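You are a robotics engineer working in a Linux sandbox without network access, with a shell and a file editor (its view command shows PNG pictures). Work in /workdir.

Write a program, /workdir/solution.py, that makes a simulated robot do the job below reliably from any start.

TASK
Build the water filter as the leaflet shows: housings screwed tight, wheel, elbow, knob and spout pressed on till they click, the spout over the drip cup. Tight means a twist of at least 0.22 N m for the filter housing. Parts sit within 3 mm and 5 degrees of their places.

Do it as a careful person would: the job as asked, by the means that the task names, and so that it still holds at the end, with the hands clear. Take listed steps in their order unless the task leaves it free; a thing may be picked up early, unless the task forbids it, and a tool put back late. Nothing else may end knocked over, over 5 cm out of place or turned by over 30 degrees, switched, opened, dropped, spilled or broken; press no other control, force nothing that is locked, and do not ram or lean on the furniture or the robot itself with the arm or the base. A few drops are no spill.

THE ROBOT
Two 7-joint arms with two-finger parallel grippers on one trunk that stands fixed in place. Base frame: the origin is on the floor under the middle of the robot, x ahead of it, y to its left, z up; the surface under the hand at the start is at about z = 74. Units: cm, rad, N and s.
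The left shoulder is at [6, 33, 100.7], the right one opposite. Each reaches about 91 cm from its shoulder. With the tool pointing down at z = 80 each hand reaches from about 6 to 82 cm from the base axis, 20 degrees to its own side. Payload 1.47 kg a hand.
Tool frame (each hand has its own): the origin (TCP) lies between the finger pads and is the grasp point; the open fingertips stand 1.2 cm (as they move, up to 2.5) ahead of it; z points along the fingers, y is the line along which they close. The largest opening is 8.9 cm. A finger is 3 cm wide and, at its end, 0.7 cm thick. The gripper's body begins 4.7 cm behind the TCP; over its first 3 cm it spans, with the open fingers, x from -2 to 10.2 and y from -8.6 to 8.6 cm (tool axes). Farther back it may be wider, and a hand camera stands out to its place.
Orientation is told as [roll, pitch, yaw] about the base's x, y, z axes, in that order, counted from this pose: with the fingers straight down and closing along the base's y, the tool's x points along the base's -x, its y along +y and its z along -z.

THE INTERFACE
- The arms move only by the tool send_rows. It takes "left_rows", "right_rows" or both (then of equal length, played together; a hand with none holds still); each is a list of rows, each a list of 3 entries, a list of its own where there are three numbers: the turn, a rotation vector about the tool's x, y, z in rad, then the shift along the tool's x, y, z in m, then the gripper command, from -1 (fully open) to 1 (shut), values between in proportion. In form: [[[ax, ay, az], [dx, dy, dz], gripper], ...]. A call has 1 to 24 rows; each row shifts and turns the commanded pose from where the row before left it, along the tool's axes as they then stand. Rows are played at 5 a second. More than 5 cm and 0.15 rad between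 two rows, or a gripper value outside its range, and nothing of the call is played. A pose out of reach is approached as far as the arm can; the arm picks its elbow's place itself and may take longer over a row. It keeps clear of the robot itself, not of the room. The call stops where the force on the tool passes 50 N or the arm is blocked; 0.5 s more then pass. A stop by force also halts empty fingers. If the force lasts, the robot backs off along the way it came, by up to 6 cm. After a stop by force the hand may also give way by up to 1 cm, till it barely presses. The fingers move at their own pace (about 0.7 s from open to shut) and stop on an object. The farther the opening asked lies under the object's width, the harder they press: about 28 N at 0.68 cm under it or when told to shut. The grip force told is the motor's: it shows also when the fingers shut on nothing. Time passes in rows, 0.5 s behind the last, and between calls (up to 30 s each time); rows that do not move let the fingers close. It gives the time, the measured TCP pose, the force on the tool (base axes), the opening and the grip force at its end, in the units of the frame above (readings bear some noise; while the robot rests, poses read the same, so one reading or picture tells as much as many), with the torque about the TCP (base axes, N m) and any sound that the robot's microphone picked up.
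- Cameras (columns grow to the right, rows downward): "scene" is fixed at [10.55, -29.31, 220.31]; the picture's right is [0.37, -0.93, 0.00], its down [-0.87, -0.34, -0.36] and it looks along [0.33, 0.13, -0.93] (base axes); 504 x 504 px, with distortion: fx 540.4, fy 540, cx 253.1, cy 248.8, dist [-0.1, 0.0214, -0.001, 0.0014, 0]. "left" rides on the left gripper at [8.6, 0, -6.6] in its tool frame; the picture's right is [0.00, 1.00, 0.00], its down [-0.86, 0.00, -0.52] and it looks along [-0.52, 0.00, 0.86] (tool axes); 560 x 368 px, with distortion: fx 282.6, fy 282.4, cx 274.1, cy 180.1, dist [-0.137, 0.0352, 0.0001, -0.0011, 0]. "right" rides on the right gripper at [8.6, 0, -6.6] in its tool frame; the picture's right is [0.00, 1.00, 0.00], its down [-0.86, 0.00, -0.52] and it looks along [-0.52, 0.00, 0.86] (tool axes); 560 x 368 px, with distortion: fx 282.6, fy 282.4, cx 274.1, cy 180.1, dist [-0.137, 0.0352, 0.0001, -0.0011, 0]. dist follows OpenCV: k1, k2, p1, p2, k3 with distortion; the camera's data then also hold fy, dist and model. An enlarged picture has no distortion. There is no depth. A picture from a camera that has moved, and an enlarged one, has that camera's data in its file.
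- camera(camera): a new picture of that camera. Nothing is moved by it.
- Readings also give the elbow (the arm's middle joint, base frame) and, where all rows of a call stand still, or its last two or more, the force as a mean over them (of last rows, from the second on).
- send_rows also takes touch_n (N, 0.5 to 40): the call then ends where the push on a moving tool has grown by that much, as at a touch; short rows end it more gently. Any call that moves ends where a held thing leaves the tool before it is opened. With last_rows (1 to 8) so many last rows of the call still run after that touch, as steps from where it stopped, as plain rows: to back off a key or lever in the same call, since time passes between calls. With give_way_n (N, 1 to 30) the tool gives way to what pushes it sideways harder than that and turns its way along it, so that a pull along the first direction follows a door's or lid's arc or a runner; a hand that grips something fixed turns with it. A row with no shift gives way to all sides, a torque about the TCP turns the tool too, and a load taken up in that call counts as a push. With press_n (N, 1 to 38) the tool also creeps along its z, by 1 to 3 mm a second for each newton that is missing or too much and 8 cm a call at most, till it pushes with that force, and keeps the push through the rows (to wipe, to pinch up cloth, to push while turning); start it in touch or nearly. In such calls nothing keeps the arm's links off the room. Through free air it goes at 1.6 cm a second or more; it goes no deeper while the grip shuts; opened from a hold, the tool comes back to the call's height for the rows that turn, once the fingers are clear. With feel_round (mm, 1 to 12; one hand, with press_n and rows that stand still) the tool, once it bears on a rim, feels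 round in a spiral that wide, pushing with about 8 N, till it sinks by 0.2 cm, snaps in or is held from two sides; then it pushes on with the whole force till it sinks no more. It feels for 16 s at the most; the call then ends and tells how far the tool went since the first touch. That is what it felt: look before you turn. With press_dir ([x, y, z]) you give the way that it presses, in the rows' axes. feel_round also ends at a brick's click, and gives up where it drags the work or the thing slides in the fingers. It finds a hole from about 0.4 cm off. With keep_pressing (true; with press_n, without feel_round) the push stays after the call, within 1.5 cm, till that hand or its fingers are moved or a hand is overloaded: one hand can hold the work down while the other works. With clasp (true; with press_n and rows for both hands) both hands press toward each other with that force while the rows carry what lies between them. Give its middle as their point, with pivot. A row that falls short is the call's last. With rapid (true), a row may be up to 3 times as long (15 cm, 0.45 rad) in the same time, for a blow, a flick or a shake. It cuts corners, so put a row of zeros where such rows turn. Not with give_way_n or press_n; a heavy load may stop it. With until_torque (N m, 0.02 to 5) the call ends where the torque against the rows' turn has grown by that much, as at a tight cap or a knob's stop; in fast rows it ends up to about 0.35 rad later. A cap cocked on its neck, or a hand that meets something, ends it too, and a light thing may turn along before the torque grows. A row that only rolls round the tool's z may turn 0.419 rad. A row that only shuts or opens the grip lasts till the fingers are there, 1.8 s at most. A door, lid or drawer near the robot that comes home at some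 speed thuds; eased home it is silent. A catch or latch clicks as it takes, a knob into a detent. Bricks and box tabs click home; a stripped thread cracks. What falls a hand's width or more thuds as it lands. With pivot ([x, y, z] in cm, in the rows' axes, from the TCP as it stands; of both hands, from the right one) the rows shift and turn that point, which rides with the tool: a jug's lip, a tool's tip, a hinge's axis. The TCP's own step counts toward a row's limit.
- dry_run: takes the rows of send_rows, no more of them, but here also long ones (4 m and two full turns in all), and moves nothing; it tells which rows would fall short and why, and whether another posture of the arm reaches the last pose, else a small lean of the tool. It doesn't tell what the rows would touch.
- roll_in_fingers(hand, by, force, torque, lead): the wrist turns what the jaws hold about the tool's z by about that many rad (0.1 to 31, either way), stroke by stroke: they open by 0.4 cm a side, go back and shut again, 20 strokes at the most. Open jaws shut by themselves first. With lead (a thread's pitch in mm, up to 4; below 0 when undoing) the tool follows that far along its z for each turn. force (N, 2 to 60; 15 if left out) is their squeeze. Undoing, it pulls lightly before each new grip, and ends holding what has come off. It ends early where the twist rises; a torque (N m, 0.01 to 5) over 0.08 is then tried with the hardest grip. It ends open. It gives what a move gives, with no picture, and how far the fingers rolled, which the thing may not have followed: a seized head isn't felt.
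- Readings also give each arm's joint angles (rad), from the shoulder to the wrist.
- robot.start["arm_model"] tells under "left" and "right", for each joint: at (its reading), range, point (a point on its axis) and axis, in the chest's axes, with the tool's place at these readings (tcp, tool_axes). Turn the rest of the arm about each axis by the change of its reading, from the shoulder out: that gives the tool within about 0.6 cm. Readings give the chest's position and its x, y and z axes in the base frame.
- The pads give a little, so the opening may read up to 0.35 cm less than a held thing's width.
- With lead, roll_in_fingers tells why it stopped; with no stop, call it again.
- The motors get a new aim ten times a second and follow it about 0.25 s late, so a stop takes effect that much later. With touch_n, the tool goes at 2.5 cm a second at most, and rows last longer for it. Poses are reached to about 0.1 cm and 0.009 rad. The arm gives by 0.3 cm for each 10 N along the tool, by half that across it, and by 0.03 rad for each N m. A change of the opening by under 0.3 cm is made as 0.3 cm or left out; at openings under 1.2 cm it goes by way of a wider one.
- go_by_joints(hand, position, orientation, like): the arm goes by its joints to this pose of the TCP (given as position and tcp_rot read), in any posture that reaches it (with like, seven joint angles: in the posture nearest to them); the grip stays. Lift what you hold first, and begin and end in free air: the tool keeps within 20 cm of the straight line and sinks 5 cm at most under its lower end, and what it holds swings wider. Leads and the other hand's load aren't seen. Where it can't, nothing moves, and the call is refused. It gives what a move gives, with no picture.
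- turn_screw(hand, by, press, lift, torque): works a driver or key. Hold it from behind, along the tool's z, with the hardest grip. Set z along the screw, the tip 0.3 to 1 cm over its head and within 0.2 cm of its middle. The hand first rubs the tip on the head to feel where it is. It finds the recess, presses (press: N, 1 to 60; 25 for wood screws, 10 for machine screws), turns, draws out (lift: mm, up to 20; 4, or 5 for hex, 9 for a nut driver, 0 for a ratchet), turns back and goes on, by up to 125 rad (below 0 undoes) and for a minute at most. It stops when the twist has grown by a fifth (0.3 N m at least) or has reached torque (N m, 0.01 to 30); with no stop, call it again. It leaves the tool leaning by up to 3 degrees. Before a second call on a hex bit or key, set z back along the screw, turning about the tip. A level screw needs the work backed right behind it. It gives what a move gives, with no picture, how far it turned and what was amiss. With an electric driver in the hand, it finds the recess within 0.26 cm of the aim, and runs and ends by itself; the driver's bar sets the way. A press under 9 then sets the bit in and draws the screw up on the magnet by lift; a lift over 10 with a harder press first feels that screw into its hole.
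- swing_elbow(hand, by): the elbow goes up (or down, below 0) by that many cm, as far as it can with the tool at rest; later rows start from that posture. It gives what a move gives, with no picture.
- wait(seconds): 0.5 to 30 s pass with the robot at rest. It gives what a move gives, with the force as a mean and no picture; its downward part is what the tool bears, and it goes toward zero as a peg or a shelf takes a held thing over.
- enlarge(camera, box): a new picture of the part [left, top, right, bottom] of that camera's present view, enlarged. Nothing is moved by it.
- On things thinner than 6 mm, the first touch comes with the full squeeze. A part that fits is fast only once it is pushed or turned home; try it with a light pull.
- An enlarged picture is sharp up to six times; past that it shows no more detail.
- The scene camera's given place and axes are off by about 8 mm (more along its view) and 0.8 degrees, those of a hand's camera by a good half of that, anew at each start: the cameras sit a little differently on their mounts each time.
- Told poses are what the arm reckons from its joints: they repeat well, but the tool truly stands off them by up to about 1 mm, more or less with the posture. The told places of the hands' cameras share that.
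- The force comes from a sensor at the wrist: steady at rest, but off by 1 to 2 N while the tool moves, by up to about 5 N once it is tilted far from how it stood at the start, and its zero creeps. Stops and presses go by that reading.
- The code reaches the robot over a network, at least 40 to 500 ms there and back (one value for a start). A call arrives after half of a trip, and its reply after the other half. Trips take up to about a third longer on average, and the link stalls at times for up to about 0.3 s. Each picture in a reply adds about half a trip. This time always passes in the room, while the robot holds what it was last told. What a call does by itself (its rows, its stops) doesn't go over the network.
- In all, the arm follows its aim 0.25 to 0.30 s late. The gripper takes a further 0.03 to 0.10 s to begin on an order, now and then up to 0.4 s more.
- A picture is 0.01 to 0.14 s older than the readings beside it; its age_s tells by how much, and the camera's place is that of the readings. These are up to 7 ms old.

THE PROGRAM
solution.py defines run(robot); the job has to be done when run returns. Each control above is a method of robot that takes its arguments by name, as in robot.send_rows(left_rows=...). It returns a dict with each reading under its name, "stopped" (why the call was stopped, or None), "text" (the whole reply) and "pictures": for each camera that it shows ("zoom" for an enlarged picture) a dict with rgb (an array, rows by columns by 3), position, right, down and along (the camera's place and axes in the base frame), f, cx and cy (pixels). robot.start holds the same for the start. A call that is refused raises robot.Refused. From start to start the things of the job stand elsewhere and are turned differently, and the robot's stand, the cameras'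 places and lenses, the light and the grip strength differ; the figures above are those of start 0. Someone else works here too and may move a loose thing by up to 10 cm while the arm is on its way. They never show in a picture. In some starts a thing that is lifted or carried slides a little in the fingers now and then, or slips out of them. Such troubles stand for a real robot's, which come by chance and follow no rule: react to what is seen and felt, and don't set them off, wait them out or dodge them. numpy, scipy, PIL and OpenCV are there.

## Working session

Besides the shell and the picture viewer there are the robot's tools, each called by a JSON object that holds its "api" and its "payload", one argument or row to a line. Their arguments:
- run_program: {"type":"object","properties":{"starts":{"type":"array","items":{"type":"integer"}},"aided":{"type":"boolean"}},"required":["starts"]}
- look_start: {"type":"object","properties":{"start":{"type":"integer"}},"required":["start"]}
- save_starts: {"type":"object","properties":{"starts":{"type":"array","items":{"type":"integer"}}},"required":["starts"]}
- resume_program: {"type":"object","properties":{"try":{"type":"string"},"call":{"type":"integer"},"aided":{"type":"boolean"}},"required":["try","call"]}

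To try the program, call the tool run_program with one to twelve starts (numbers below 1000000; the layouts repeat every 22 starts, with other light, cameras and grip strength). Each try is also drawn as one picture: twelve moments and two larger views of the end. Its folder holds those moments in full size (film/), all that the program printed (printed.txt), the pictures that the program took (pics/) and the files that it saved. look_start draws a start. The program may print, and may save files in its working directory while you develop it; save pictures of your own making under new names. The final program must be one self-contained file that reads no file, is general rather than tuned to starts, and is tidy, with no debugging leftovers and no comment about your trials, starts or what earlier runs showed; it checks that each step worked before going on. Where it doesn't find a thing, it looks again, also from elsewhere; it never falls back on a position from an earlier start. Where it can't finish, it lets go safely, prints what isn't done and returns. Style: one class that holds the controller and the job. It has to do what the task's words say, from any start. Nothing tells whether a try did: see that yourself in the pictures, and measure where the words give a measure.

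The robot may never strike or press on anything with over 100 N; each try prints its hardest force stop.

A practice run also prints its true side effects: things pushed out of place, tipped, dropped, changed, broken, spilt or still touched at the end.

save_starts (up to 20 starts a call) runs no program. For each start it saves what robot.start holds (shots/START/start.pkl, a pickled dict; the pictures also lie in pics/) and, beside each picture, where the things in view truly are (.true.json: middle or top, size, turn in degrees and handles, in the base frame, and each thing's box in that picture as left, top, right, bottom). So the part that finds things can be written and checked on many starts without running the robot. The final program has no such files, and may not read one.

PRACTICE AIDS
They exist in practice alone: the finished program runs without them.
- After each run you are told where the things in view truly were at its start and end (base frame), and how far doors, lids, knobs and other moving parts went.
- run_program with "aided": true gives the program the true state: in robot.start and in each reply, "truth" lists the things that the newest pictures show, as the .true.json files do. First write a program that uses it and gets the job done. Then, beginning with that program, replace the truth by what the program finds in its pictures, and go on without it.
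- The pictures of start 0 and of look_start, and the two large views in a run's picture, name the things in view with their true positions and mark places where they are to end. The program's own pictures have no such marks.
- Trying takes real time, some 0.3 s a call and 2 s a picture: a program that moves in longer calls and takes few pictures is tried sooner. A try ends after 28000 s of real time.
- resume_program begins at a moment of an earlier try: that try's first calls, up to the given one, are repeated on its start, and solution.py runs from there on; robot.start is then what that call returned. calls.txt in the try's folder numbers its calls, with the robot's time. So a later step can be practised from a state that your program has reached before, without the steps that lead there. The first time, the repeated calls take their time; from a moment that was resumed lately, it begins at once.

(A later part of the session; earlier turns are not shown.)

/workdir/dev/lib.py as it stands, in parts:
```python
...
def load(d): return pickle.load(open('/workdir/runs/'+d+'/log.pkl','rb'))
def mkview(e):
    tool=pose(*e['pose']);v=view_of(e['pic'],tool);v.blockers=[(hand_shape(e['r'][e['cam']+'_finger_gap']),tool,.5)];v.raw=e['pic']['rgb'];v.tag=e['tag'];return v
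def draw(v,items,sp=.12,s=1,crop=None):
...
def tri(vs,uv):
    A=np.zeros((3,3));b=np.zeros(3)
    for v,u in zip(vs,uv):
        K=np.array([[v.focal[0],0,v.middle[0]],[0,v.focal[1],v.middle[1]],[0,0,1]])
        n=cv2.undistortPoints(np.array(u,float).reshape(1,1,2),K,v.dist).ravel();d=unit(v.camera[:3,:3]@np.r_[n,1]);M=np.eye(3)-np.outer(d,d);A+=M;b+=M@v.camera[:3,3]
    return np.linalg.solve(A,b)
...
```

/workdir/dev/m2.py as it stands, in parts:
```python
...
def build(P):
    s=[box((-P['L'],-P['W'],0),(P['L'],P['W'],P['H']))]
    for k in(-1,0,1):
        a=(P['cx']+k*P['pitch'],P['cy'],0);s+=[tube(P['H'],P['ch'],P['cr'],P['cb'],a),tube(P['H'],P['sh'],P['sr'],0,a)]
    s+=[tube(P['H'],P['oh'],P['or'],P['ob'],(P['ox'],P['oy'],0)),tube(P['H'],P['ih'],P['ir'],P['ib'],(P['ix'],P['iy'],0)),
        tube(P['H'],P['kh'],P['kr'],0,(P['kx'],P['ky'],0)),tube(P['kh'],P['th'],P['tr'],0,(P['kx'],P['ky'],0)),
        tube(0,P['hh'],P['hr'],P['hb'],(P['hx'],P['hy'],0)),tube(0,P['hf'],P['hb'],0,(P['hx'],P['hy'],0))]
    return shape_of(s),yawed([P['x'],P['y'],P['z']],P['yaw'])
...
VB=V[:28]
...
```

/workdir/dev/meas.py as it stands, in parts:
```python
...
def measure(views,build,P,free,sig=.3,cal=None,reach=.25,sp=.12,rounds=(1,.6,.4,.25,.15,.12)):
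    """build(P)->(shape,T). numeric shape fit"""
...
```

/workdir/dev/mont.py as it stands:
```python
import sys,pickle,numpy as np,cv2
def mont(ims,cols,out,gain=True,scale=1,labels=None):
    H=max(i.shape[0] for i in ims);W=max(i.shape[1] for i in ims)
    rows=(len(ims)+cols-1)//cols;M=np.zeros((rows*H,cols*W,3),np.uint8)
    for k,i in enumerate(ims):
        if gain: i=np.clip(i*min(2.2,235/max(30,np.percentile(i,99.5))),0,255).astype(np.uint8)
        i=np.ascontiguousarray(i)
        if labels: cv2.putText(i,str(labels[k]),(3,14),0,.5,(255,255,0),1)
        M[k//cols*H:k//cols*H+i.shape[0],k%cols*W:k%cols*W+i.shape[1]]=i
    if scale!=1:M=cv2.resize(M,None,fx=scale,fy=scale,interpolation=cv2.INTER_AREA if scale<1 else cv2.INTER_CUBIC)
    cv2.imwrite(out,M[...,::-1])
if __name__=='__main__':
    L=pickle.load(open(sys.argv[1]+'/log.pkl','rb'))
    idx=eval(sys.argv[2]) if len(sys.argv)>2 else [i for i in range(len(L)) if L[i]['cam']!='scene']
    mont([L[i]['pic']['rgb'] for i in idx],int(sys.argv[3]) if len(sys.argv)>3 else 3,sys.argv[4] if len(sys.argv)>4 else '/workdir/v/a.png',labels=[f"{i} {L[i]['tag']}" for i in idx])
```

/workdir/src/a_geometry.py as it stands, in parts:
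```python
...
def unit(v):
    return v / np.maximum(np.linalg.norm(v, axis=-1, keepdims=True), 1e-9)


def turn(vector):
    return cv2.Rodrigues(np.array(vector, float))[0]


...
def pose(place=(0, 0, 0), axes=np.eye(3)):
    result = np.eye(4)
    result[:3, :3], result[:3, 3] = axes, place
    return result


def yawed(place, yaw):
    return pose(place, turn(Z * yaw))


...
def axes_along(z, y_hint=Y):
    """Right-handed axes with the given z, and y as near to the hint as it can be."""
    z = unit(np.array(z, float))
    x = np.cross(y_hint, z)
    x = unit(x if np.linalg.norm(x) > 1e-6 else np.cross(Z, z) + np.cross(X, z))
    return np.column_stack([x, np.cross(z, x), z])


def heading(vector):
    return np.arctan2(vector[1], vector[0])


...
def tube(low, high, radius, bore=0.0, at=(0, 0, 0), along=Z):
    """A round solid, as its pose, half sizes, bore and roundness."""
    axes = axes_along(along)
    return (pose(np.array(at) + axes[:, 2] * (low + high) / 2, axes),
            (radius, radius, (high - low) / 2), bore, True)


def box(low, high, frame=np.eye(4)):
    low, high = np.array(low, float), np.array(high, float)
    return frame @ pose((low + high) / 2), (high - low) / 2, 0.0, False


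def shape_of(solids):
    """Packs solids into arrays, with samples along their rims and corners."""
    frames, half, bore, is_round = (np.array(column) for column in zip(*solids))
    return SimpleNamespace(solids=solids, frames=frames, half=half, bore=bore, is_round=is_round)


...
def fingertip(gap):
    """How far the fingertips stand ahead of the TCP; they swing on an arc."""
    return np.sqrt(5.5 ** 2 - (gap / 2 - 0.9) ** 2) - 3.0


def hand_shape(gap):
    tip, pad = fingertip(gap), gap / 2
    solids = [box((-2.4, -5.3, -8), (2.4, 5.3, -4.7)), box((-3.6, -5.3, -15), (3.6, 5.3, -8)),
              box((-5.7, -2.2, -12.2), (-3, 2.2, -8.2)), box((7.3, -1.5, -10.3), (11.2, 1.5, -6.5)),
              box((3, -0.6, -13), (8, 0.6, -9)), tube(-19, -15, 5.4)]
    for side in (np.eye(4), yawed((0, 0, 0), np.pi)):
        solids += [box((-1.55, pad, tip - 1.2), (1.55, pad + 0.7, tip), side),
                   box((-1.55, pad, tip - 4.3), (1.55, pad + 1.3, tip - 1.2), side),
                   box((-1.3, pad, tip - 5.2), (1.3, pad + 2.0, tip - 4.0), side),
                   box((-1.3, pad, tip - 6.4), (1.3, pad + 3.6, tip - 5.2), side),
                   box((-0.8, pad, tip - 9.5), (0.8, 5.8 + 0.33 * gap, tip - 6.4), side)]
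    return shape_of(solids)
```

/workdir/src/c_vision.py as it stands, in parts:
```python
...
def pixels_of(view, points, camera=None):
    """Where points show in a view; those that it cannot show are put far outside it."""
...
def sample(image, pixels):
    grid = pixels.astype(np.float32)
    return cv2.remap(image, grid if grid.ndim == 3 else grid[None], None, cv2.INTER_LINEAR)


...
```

View /workdir/v/a.png

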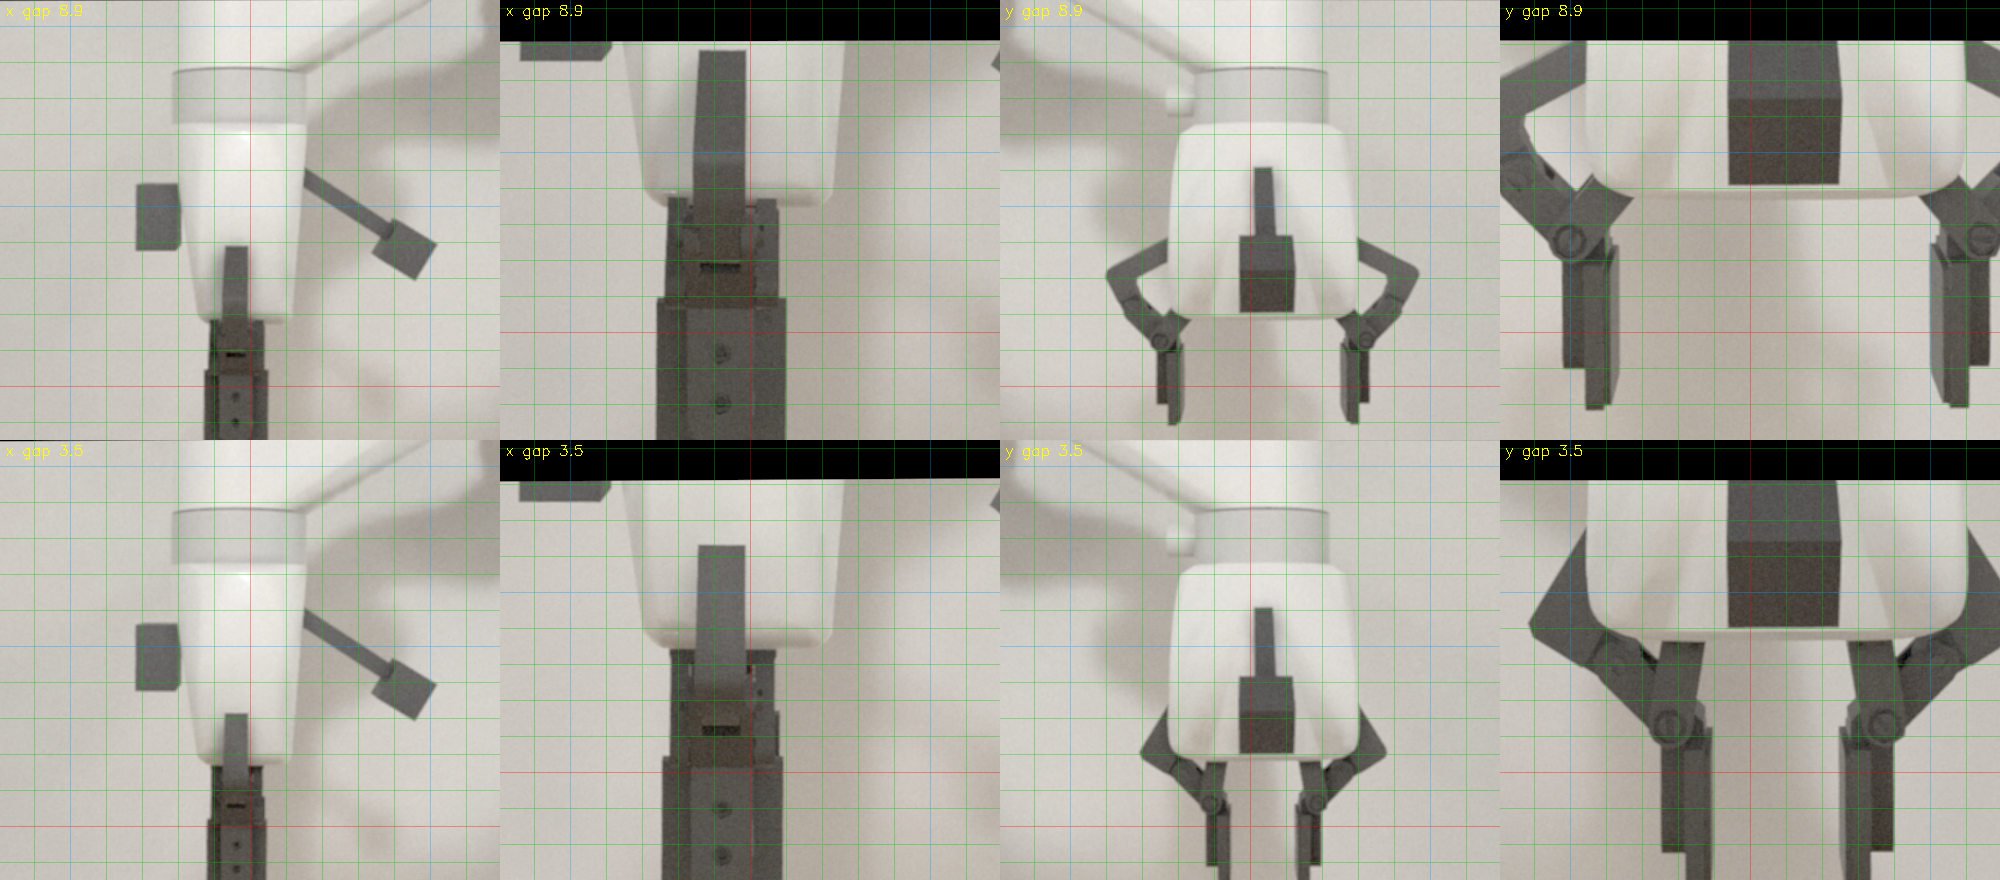

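```bash
cd /workdir; python3 - <<'E'
s=open('src/a_geometry.py').read()
i=s.index('def hand_shape')
s=s[:i]+'''def fingers(gap):
    """The solids of both fingers and their links, in the tool's frame."""
    tip, pad = fingertip(gap), gap / 2
    return [solid for side in (np.eye(4), yawed((0, 0, 0), np.pi)) for solid in (
        box((-1.55, pad, tip - 1.2), (1.55, pad + 0.7, tip), side),
        box((-1.55, pad, tip - 4.3), (1.55, pad + 1.3, tip - 1.2), side),
        box((-1.3, pad, tip - 5.2), (1.3, pad + 2.0, tip - 4.0), side),
        box((-1.3, pad, tip - 6.4), (1.3, pad + 3.6, tip - 5.2), side),
        box((-0.8, pad, tip - 9.5), (0.8, 5.8 + 0.33 * gap, tip - 6.4), side))]


HAND_BODY = [box((-2.4, -5.3, -8), (2.4, 5.3, -4.7)), box((-3.6, -5.3, -15), (3.6, 5.3, -8)),
             box((-5.7, -2.2, -12.2), (-3, 2.2, -8.2)), box((7.3, -1.5, -10.3), (11.2, 1.5, -6.5)),
             box((3, -0.6, -13), (8, 0.6, -9)), tube(-19, -15, 5.4)]
'''
open('src/a_geometry.py','w').write(s)
E
sed -i "s/hand_shape(e\['r'\]\[e\['cam'\]+'_finger_gap'\])/shape_of(fingers(e['r'][e['cam']+'_finger_gap']))/" dev/lib.py; cd dev; time python3 m2.py
```

```text
{'x': 64.938, 'y': -3.795, 'yaw': -1.582} share 0.40 [-0.303 -0.113 -0.466 -0.004 -0.002  0.017]
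{'x': 64.857, 'y': -3.524, 'yaw': -1.569, 'L': 17.806, 'W': 4.678, 'H': 2.749, 'cx': -2.524, 'cy': 0.651, 'pitch': 8.29, 'ch': 4.313, 'cr': 1.93, 'cb': 1.933, 'sh': 4.593, 'sr': 0.609, 'oh': 4.721, 'ox': 13.538, 'oy': 2.036, 'ob': 0.614, 'ih': 4.361, 'ir': 0.999, 'ib': 0.487, 'ix': -16.206, 'iy': 0.65, 'kh': 3.203, 'kr': 0.863, 'kx': 15.944, 'ky': -2.737, 'th': 4.3, 'tr': 0.385, 'hh': 1.448, 'hr': 3.398, 'hb': 2.952, 'hx': 13.549, 'hy': -8.342, 'hf': 0.4, 'or': 1.094} share 0.44 [-0.468  0.017 -0.216  0.003  0.005  0.013]
{'x': 64.868, 'y': -3.463, 'yaw': -1.57, 'L': 17.839, 'W': 4.693, 'H': 2.796, 'cx': -2.529, 'cy': 0.666, 'pitch': 8.345, 'ch': 4.312, 'cr': 1.946, 'cb': 1.947, 'sh': 4.598, 'sr': 0.616, 'oh': 4.722, 'ox': 13.633, 'oy': 2.06, 'ob': 0.628, 'ih': 4.381, 'ir': 1.009, 'ib': 0.477, 'ix': -16.272, 'iy': 0.655, 'kh': 3.2, 'kr': 0.865, 'kx': 16.045, 'ky': -2.743, 'th': 4.3, 'tr': 0.397, 'hh': 1.447, 'hr': 3.417, 'hb': 2.972, 'hx': 13.643, 'hy': -8.377, 'hf': 0.4, 'or': 1.104} share 0.39 [-0.471  0.047 -0.353  0.003  0.005  0.013]
real	0m14.887s
user	0m16.740s
sys	0m0.364s
```

```bash
cd /workdir/dev; cat > m2b.py <<'E'
exec(open('m2.py').read().split('VB=')[0])
P,e=pickle.load(open('cal16r.pkl','rb'));VB=V[:28]
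P.update(cr=2.22,cb=1.96,ch=4.4,L=17.95,pitch=8.4,cx=-2.55)
for r in(.12,.1,.08):P,e=measure(VB,build,P,[k for k in P if k not in('z',)],.1,e,r,rounds=(1,.7,.5,.4))
P,e=measure(VB,build,P,[k for k in P],.1,e,.08,rounds=(1,.7,.5,.4))
pickle.dump((P,e),open('cal16r2.pkl','wb'))
mont([draw(V[i],[build(P)],.2) for i in(0,2,3,5,6,9,10,11,12,14,16,21)],4,'../v/a.png',scale=.85)
E
time python3 m2b.py | tail -2
```

```text
{'x': 64.879, 'y': -3.444, 'yaw': -1.569, 'L': 17.923, 'W': 4.715, 'H': 2.777, 'cx': -2.537, 'cy': 0.664, 'pitch': 8.358, 'ch': 4.323, 'cr': 2.264, 'cb': 1.95, 'sh': 4.613, 'sr': 0.615, 'oh': 4.742, 'ox': 13.663, 'oy': 2.059, 'ob': 0.619, 'ih': 4.382, 'ir': 1.009, 'ib': 0.508, 'ix': -16.333, 'iy': 0.663, 'kh': 3.21, 'kr': 0.871, 'kx': 16.091, 'ky': -2.758, 'th': 4.324, 'tr': 0.387, 'hh': 1.442, 'hr': 3.429, 'hb': 2.98, 'hx': 13.673, 'hy': -8.414, 'hf': 0.4, 'or': 1.105} share 0.47 [-0.457  0.085 -0.437  0.003  0.005  0.013]
{'x': 64.881, 'y': -3.437, 'z': 74.029, 'yaw': -1.57, 'L': 17.931, 'W': 4.718, 'H': 2.753, 'cx': -2.537, 'cy': 0.665, 'pitch': 8.363, 'ch': 4.298, 'cr': 2.265, 'cb': 1.952, 'sh': 4.59, 'sr': 0.616, 'oh': 4.719, 'ox': 13.672, 'oy': 2.061, 'ob': 0.619, 'ih': 4.36, 'ir': 1.01, 'ib': 0.506, 'ix': -16.339, 'iy': 0.662, 'kh': 3.185, 'kr': 0.872, 'kx': 16.102, 'ky': -2.758, 'th': 4.308, 'tr': 0.386, 'hh': 1.416, 'hr': 3.432, 'hb': 2.982, 'hx': 13.682, 'hy': -8.418, 'hf': 0.4, 'or': 1.106} share 0.47 [-0.454  0.091 -0.453  0.003  0.004  0.013]
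real	0m15.603s
user	0m18.084s
sys	0m0.272s
```

View /workdir/v/a.png

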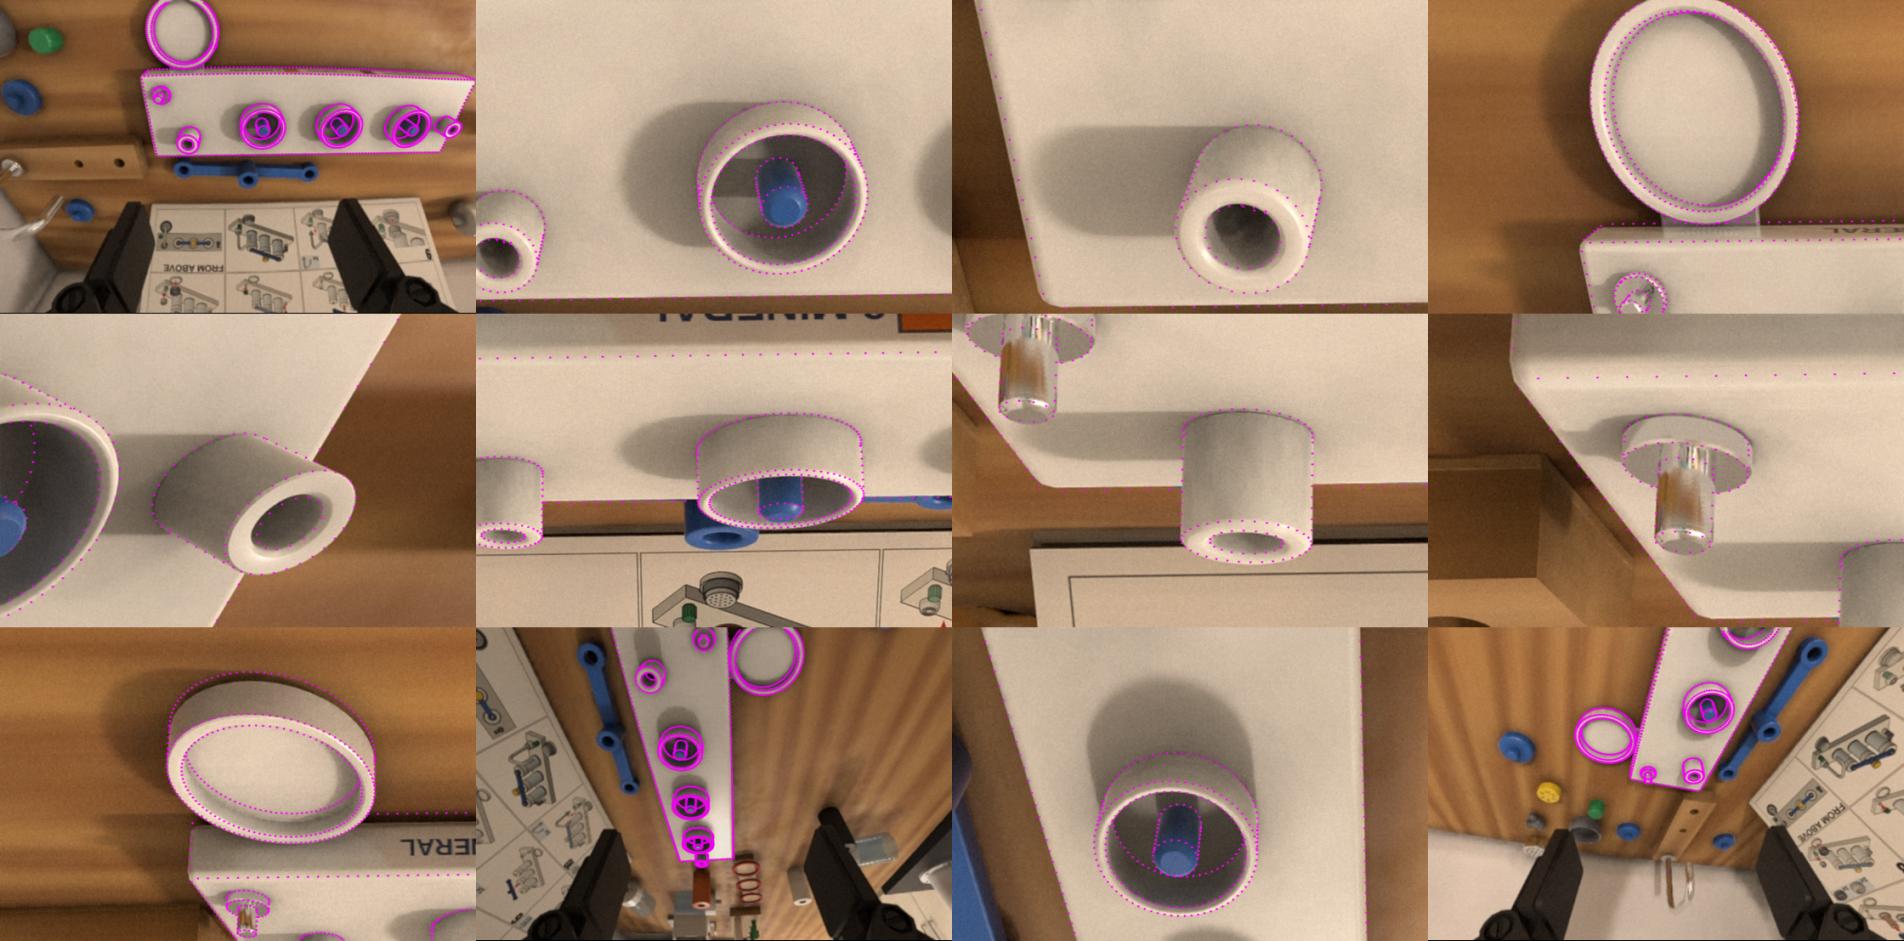

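```bash
cd /workdir/dev; cat > m3.py <<'E'
from meas import *
L=load('007_start16');V=[mkview(e) for e in L]
_,e=pickle.load(open('cal16r2.pkl','rb'))
for v in V:v.camera=v.told@pose(e[:3],turn(e[3:]))
out=[]
def go(name,b,P,views,show,first=('x','y')):
    print(name)
    import io,contextlib
    with contextlib.redirect_stdout(io.StringIO()):
        P,_=measure(views,b,P,list(first),1,None,.7)
        P,_=measure(views,b,P,list(P),.3,None,.2)
    P,_=measure(views,b,P,list(P),.3,None,.1)
    for i in show: out.append(draw(V[i],[b(P)],.15,crop=(440,330)))
    return P
at=lambda P:yawed([P['x'],P['y'],74],P.get('yaw',0))
tg=lambda t:[v for v in V if v.tag==t]
full=[v for v in V if v.tag=='full']
print(tri([V[30],V[37]],[[272,280],[280,290]]),tri([V[31],V[38]],[[260,290],[285,285]]))
go('wheel',lambda P:(shape_of([tube(0,P['h0'],P['r0']),tube(P['h0'],P['h'],P['r'])]),at(P)),dict(x=49.5,y=-27.7,h0=1.2,r0=.65,h=2.4,r=1.6),tg('wheel')+full,[30,37])
go('knob',lambda P:(shape_of([tube(0,P['h'],P['r'])]),at(P)),dict(x=56.3,y=-30.5,h=2.0,r=1.2),tg('knob')+full,[31])
go('grid',lambda P:(shape_of([tube(0,P['h'],P['r'])]),at(P)),dict(x=45.6,y=-47,h=2.6,r=2.55),tg('grid')+full,[39])
go('cap',lambda P:(shape_of([tube(0,P['h0'],P['r0']),tube(P['h0'],P['h'],P['r'])]),at(P)),dict(x=45.6,y=-21.6,h0=1.2,r0=2.15,h=2.2,r=.65),tg('cap')+full,[33])
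go('cup',lambda P:(shape_of([tube(0,P['h'],P['r'],P['b']),tube(0,P['f'],P['b'])]),at(P)),dict(x=54.9,y=-38,h=2.2,r=2.9,b=2.6,f=.3),tg('cup')+full,[41])
go('bar',lambda P:(shape_of([tube(0,P['h'],P['r'],P['b'],(s*P['l'],0,0)) for s in(-1,1)]+[tube(0,P['h2'],P['r2'],P['b2'])]+[box((1.1,-P['w'],P['z0']),(7.3,P['w'],P['z1']),yawed((0,0,0),a)) for a in(0,np.pi)]),at(P)),dict(x=73.4,y=-10.5,yaw=-1.623,l=8.4,h=1.2,r=1.15,b=.6,h2=2.8,r2=1.25,b2=.65,w=.75,z0=.1,z1=1.),V[:28]+V[42:44],[9,0],('x','y','yaw'))
print('elbow pts',[tri([V[29],V[36]],[[559-a[0]/.8,368-a[1]/.8] for a in pr]) for pr in ([(140,160),(208,197)],[(328,166),(303,99)])])
v=V[43];print('spout',tri([V[43],V[44],V[7]],[[559-258/.8,368-(515-295)/.8],[559-214/.8,368-(455-295)/.8],[56,149]]))
mont(out,4,'../v/a.png',gain=False)
E
time python3 m3.py
```

```text
[ 49.588 -28.322  76.17 ] [ 56.524 -31.269  76.101]
wheel
{'x': 49.52, 'y': -28.248, 'h0': 1.035, 'r0': 0.523, 'h': 2.138, 'r': 1.617} share 0.45 
knob
{'x': 56.425, 'y': -31.26, 'h': 2.148, 'r': 1.173} share 0.32 
grid
{'x': 45.602, 'y': -47.144, 'h': 2.525, 'r': 2.57} share 0.33 
cap
{'x': 45.568, 'y': -21.504, 'h0': 1.001, 'r0': 2.171, 'h': 2.113, 'r': 0.693} share 0.42 
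cup
{'x': 54.971, 'y': -38.085, 'h': 2.159, 'r': 2.933, 'b': 2.596, 'f': 0.3} share 0.34 
bar
{'x': 73.466, 'y': -10.458, 'yaw': -1.63, 'l': 8.36, 'h': 1.124, 'r': 1.31, 'b': 0.634, 'h2': 2.739, 'r2': 1.315, 'b2': 0.631, 'w': 0.79, 'z0': 0.11, 'z1': 1.06} share 0.39 
elbow pts [array([ 45.559, -36.181,  74.929]), array([ 44.431, -39.387,  74.89 ])]
spout [ 71.05  -41.311  76.902]
real	0m4.926s
user	0m4.848s
sys	0m0.261s
```

View /workdir/v/a.png

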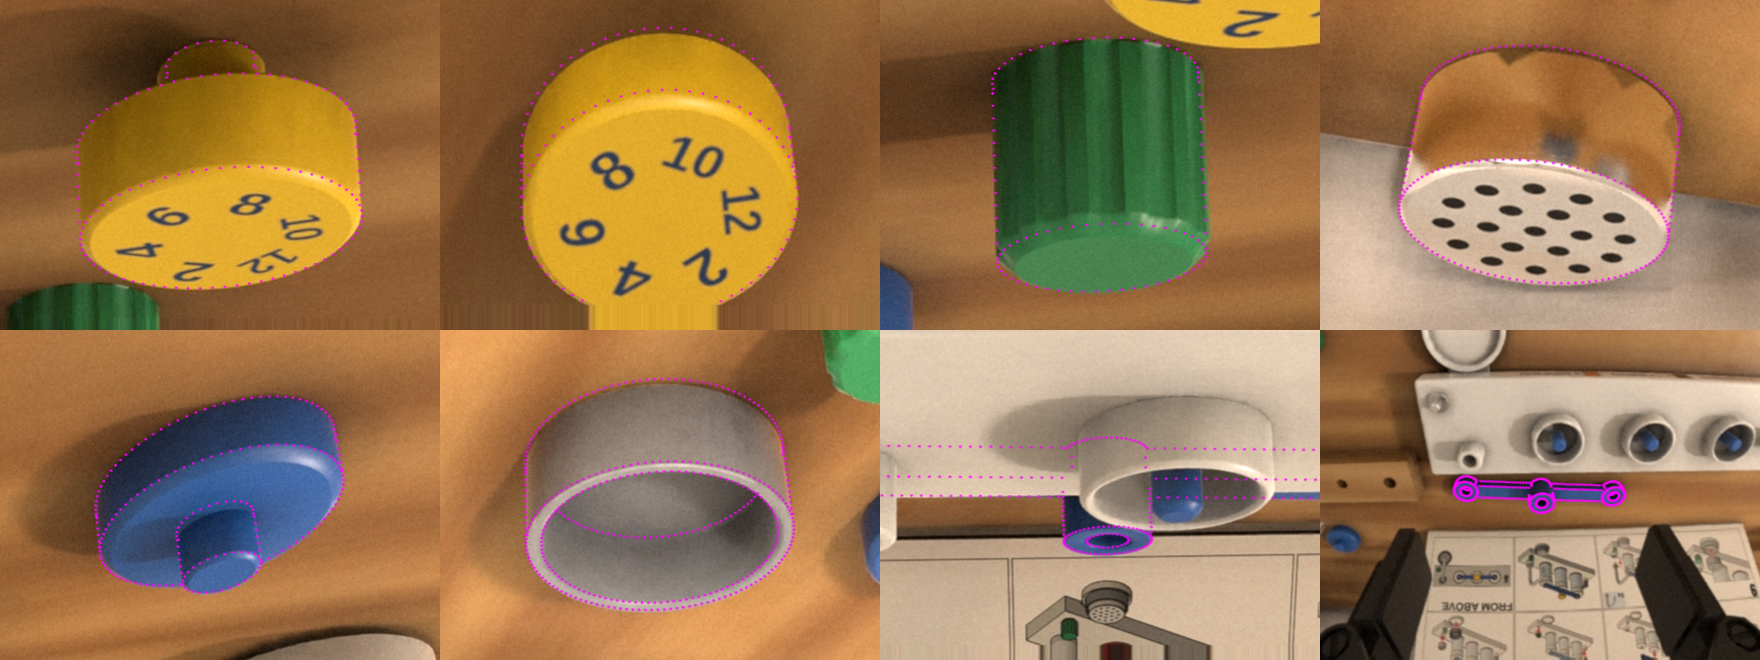

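```bash
cd /workdir/dev; cat > m4.py <<'E'
exec(open('m3.py').read().split("print(tri(")[0])
def elb(P):
    s=[tube(0,P['s'],P['rs']),tube(P['s'],P['h'],P['r']),tube(.5,P['n1'],P['rn'],0,(0,0,P['zn']),Y),tube(P['n1'],P['n2'],P['rr'],0,(0,0,P['zn']),Y)]
    zc=np.array([np.cos(P['yaw']),np.sin(P['yaw']),P['pit']]);yc=np.cross(Z,zc)*P['side']+Z*P['roll']
    return shape_of(s),pose([P['x'],P['y'],P['z']],axes_along(zc,yc))
P=dict(x=45.56,y=-36.2,z=74.9,yaw=-.85,pit=0,roll=-.1,side=-1,s=1.1,rs=.46,h=3.1,r=.85,n1=2.2,n2=2.5,rn=.52,rr=.62,zn=2.2)
P,_=measure(tg('elbow'),elb,P,['x','y','yaw'],.5,None,.6)
P,_=measure(tg('elbow'),elb,P,[k for k in P if k!='side'],.2,None,.25)
P,_=measure(tg('elbow'),elb,P,[k for k in P if k!='side'],.2,None,.1)
out+=[draw(V[i],[elb(P)],.1,crop=(440,330)) for i in(29,36)]
# spout in its plane
v=V[43];tip=tri([V[43],V[7],V[0]],[[559-146/.8,368-(469-295)/.8],[121,192],[68,233]]);print('tip',tip)
o=np.array([71.05,-41.31,74]);d=unit((tip-o)*[1,1,0]);print(d,np.linalg.norm((tip-o)[:2]))
u,w=np.meshgrid(np.arange(440),np.arange(330));Pw=o+((u-60)/26)[...,None]*d+((329-w)/21)[...,None]*Z*21/21
for vv in(V[43],V[7]):
  u,w=np.meshgrid(np.arange(440),np.arange(330));Pw=o+((u-60)/20)[...,None]*d+((329-w)/20)[...,None]*Z
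  im=sample(vv.rgb,pixels_of(vv,Pw)).astype(np.uint8);ov=im.copy();ov[:,0::20]=(0,255,0);ov[329::-20]=(0,255,0);ov[:,60::100]=(255,0,0);ov[329::-100]=(255,0,0);out.append(cv2.addWeighted(ov,.4,im,.6,0))
print('block',onz(V[0],[[165,165],[167,205],[140,191],[93,192],[12,196]],76.4),onz(V[43],[[559-a/.8,368-(b-295)/.8] for a,b in((88,506),(279,503),(290,537),(78,541))],76.4))
print('leaflet foot',onz(V[7],[[196,147],[455,146]],74),onz(V[0],[[180,240],[488,234]],74))
L4=load('004_start0');vv=[mkview({**e,'cam':'right'}) for e in load('007_start16')[7:8]]
L=load('008_start16');V=[mkview(e) for e in L[:14]]
def many(P):
    s=[]
    for x,y in((P['sx'],P['sy']),(P['mx'],P['my'])): s.append(tube(0,P['ch'],P['cr'],P['cb'],(x,y,0)))
    for k in(-1,0,1): s.append(tube(P['rz'],P['rz2'],P['rr'],P['rb'],(P['rx']-k*.784,P['ry']+k*7.46,0)))
    for x,y,a in((P['hx'],P['hy'],P['ha']),(P['gx'],P['gy'],P['ga'])):
        ax=np.array([np.cos(a),np.sin(a),0]);c=np.array([x,y,2.7])-ax*5.4
        s+=[tube(0,P['h1'],P['hr'],0,c,ax),tube(P['h1'],P['h2'],P['hr2'],0,c,ax),tube(P['h2'],10.75,P['hr3'],0,c,ax)]
    return shape_of(s),pose((0,0,74))
a,b=tri([V[11],V[13]],[[559-55/.8,368-(697-590)/.8],[559-135/.8,368-(890-590)/.8]]),onz(V[11],[559-312/.8,368-(725-590)/.8],76.7)[0];print(a,b)
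P=dict(sx=46.7,sy=25.7,mx=66.7,my=24.2,ch=6.95,cr=1.75,cb=.65,rx=56.7,ry=28.4,rz=1.2,rz2=1.7,rr=2.75,rb=2.3,hx=68.3,hy=33.6,ha=np.pi-.05,gx=(a[0]+b[0])/2,gy=(a[1]+b[1])/2,ga=heading(a-b),h1=7,h2=9.6,hr=2.6,hr2=2.7,hr3=.55)
P,e=measure(V,many,P,['gx','gy','ga'],.5,np.zeros(6),.8)
P,e=measure(V,many,P,['gx','gy','ga'],.5,e,.4)
fr=['gx','gy','ga','ha','h1','h2','hr','hr2','hr3','cr','cb','rr','rb','ch','rz2']
P,e=measure(V,many,P,fr,.3,e,.25);P,e=measure(V,many,P,list(P),.1,e,.1)
out+=[draw(V[i],[many(P)],.15)[19:349,60:500] for i in(1,4,9,11)]
mont(out,4,'../v/a.png',gain=False)
E
time python3 m4.py
```

```text
{'x': 45.718, 'y': -36.491, 'yaw': -1.069} share 0.37 
{'x': 45.73, 'y': -36.481, 'z': 74.879, 'yaw': -1.112, 'pit': 0.009, 'roll': -0.072, 's': 0.956, 'rs': 0.517, 'h': 3.155, 'r': 0.909, 'n1': 2.374, 'n2': 2.396, 'rn': 0.622, 'rr': 0.713, 'zn': 2.347} share 0.52 
{'x': 45.737, 'y': -36.497, 'z': 74.889, 'yaw': -1.114, 'pit': 0.003, 'roll': -0.079, 's': 0.922, 'rs': 0.514, 'h': 3.183, 'r': 0.915, 'n1': 2.371, 'n2': 2.371, 'rn': 0.642, 'rr': 0.749, 'zn': 2.357} share 0.41 
tip [ 70.318 -30.526  83.055]
[-0.068  0.998  0.   ] 10.808643523068874
block [[ 67.698 -23.055  76.4  ]
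 [ 72.652 -23.928  76.4  ]
 [ 70.782 -26.477  76.4  ]
 [ 70.867 -31.927  76.4  ]
 [ 71.357 -42.475  76.4  ]] [[ 72.749 -23.27   76.4  ]
 [ 72.986 -44.249  76.4  ]
 [ 68.522 -43.836  76.4  ]
 [ 68.25  -23.964  76.4  ]]
leaflet foot [[ 81.183 -24.773  74.   ]
 [ 81.768  19.007  74.   ]] [[ 80.264 -24.644  74.   ]
 [ 80.61   17.721  74.   ]]Traceback (most recent call last):
  File "/workdir/dev/m4.py", line 20, in <module>
    L4=load('004_start0');vv=[mkview({**e,'cam':'right'}) for e in load('007_start16')[7:8]]
  File "/workdir/dev/lib.py", line 5, in load
    def load(d): return pickle.load(open('/workdir/runs/'+d+'/log.pkl','rb'))
                                    ~~~~^^^^^^^^^^^^^^^^^^^^^^^^^^^^^^^^^^^^
FileNotFoundError: [Errno 2] No such file or directory: '/workdir/runs/004_start0/log.pkl'

real	0m1.476s
user	0m1.444s
sys	0m0.218s
```

View /workdir/v/a.png

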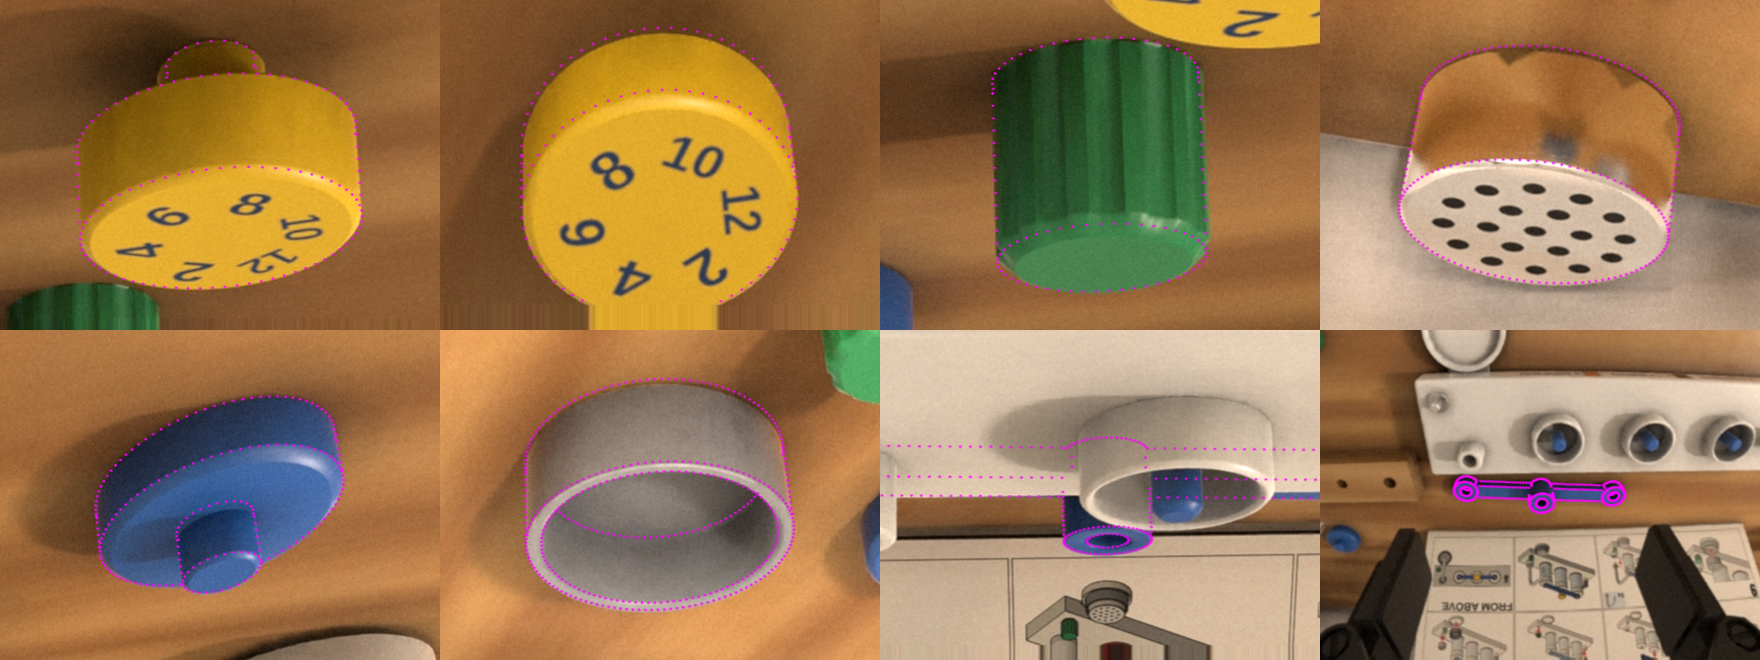

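```bash
cd /workdir/dev; sed -i '/^L4=/d' m4.py; sed -i "s/^P,_=measure(tg('elbow'),elb,P,\[k for k in P if k!='side'\],.2,None,.25)/P.update(s=1.3,h=3.5,zn=2.65,n1=2.35,n2=2.75,rn=.64,rr=.75,r=.91,rs=.5,x=45.55,y=-36.15,yaw=-1.11)/" m4.py; python3 m4.py | grep -v '^ \[' | tail -9
```

```text
tip [ 70.318 -30.526  83.055]
[-0.068  0.998  0.   ] 10.808643523068874
block [[ 67.698 -23.055  76.4  ]
leaflet foot [[ 81.183 -24.773  74.   ]
[42.223 16.619 76.967] [31.679 15.637 76.7  ]
{'gx': 36.554, 'gy': 15.778, 'ga': 0.136} share 0.48 [-0.787  0.281  0.132 -0.004  0.007 -0.003]
{'gx': 36.603, 'gy': 15.784, 'ga': 0.139} share 0.36 [-0.708  0.285  0.127 -0.004  0.004 -0.002]
{'gx': 36.613, 'gy': 15.741, 'ga': 0.143, 'ha': 3.076, 'h1': 6.987, 'h2': 9.287, 'hr': 2.696, 'hr2': 2.782, 'hr3': 0.589, 'cr': 1.811, 'cb': 0.622, 'rr': 2.785, 'rb': 2.335, 'ch': 6.912, 'rz2': 1.641} share 0.40 [-0.783  0.3    0.035 -0.004  0.006 -0.002]
{'sx': 46.69, 'sy': 25.688, 'mx': 66.68, 'my': 24.014, 'ch': 6.918, 'cr': 1.809, 'cb': 0.631, 'rx': 56.726, 'ry': 28.288, 'rz': 1.234, 'rz2': 1.632, 'rr': 2.794, 'rb': 2.323, 'hx': 68.269, 'hy': 33.429, 'ha': 3.073, 'gx': 36.564, 'gy': 15.765, 'ga': 0.14, 'h1': 6.965, 'h2': 9.235, 'hr': 2.702, 'hr2': 2.784, 'hr3': 0.61} share 0.41 [-0.677  0.307 -0.007 -0.004 -0.002 -0.002]
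```

```bash
cd /workdir/dev; python3 m4.py | sed -n 2p
```

```text
{'x': 45.596, 'y': -36.202, 'z': 74.893, 'yaw': -1.116, 'pit': 0.001, 'roll': -0.074, 's': 1.243, 'rs': 0.512, 'h': 3.51, 'r': 0.915, 'n1': 2.404, 'n2': 2.819, 'rn': 0.646, 'rr': 0.663, 'zn': 2.667} share 0.38 
```

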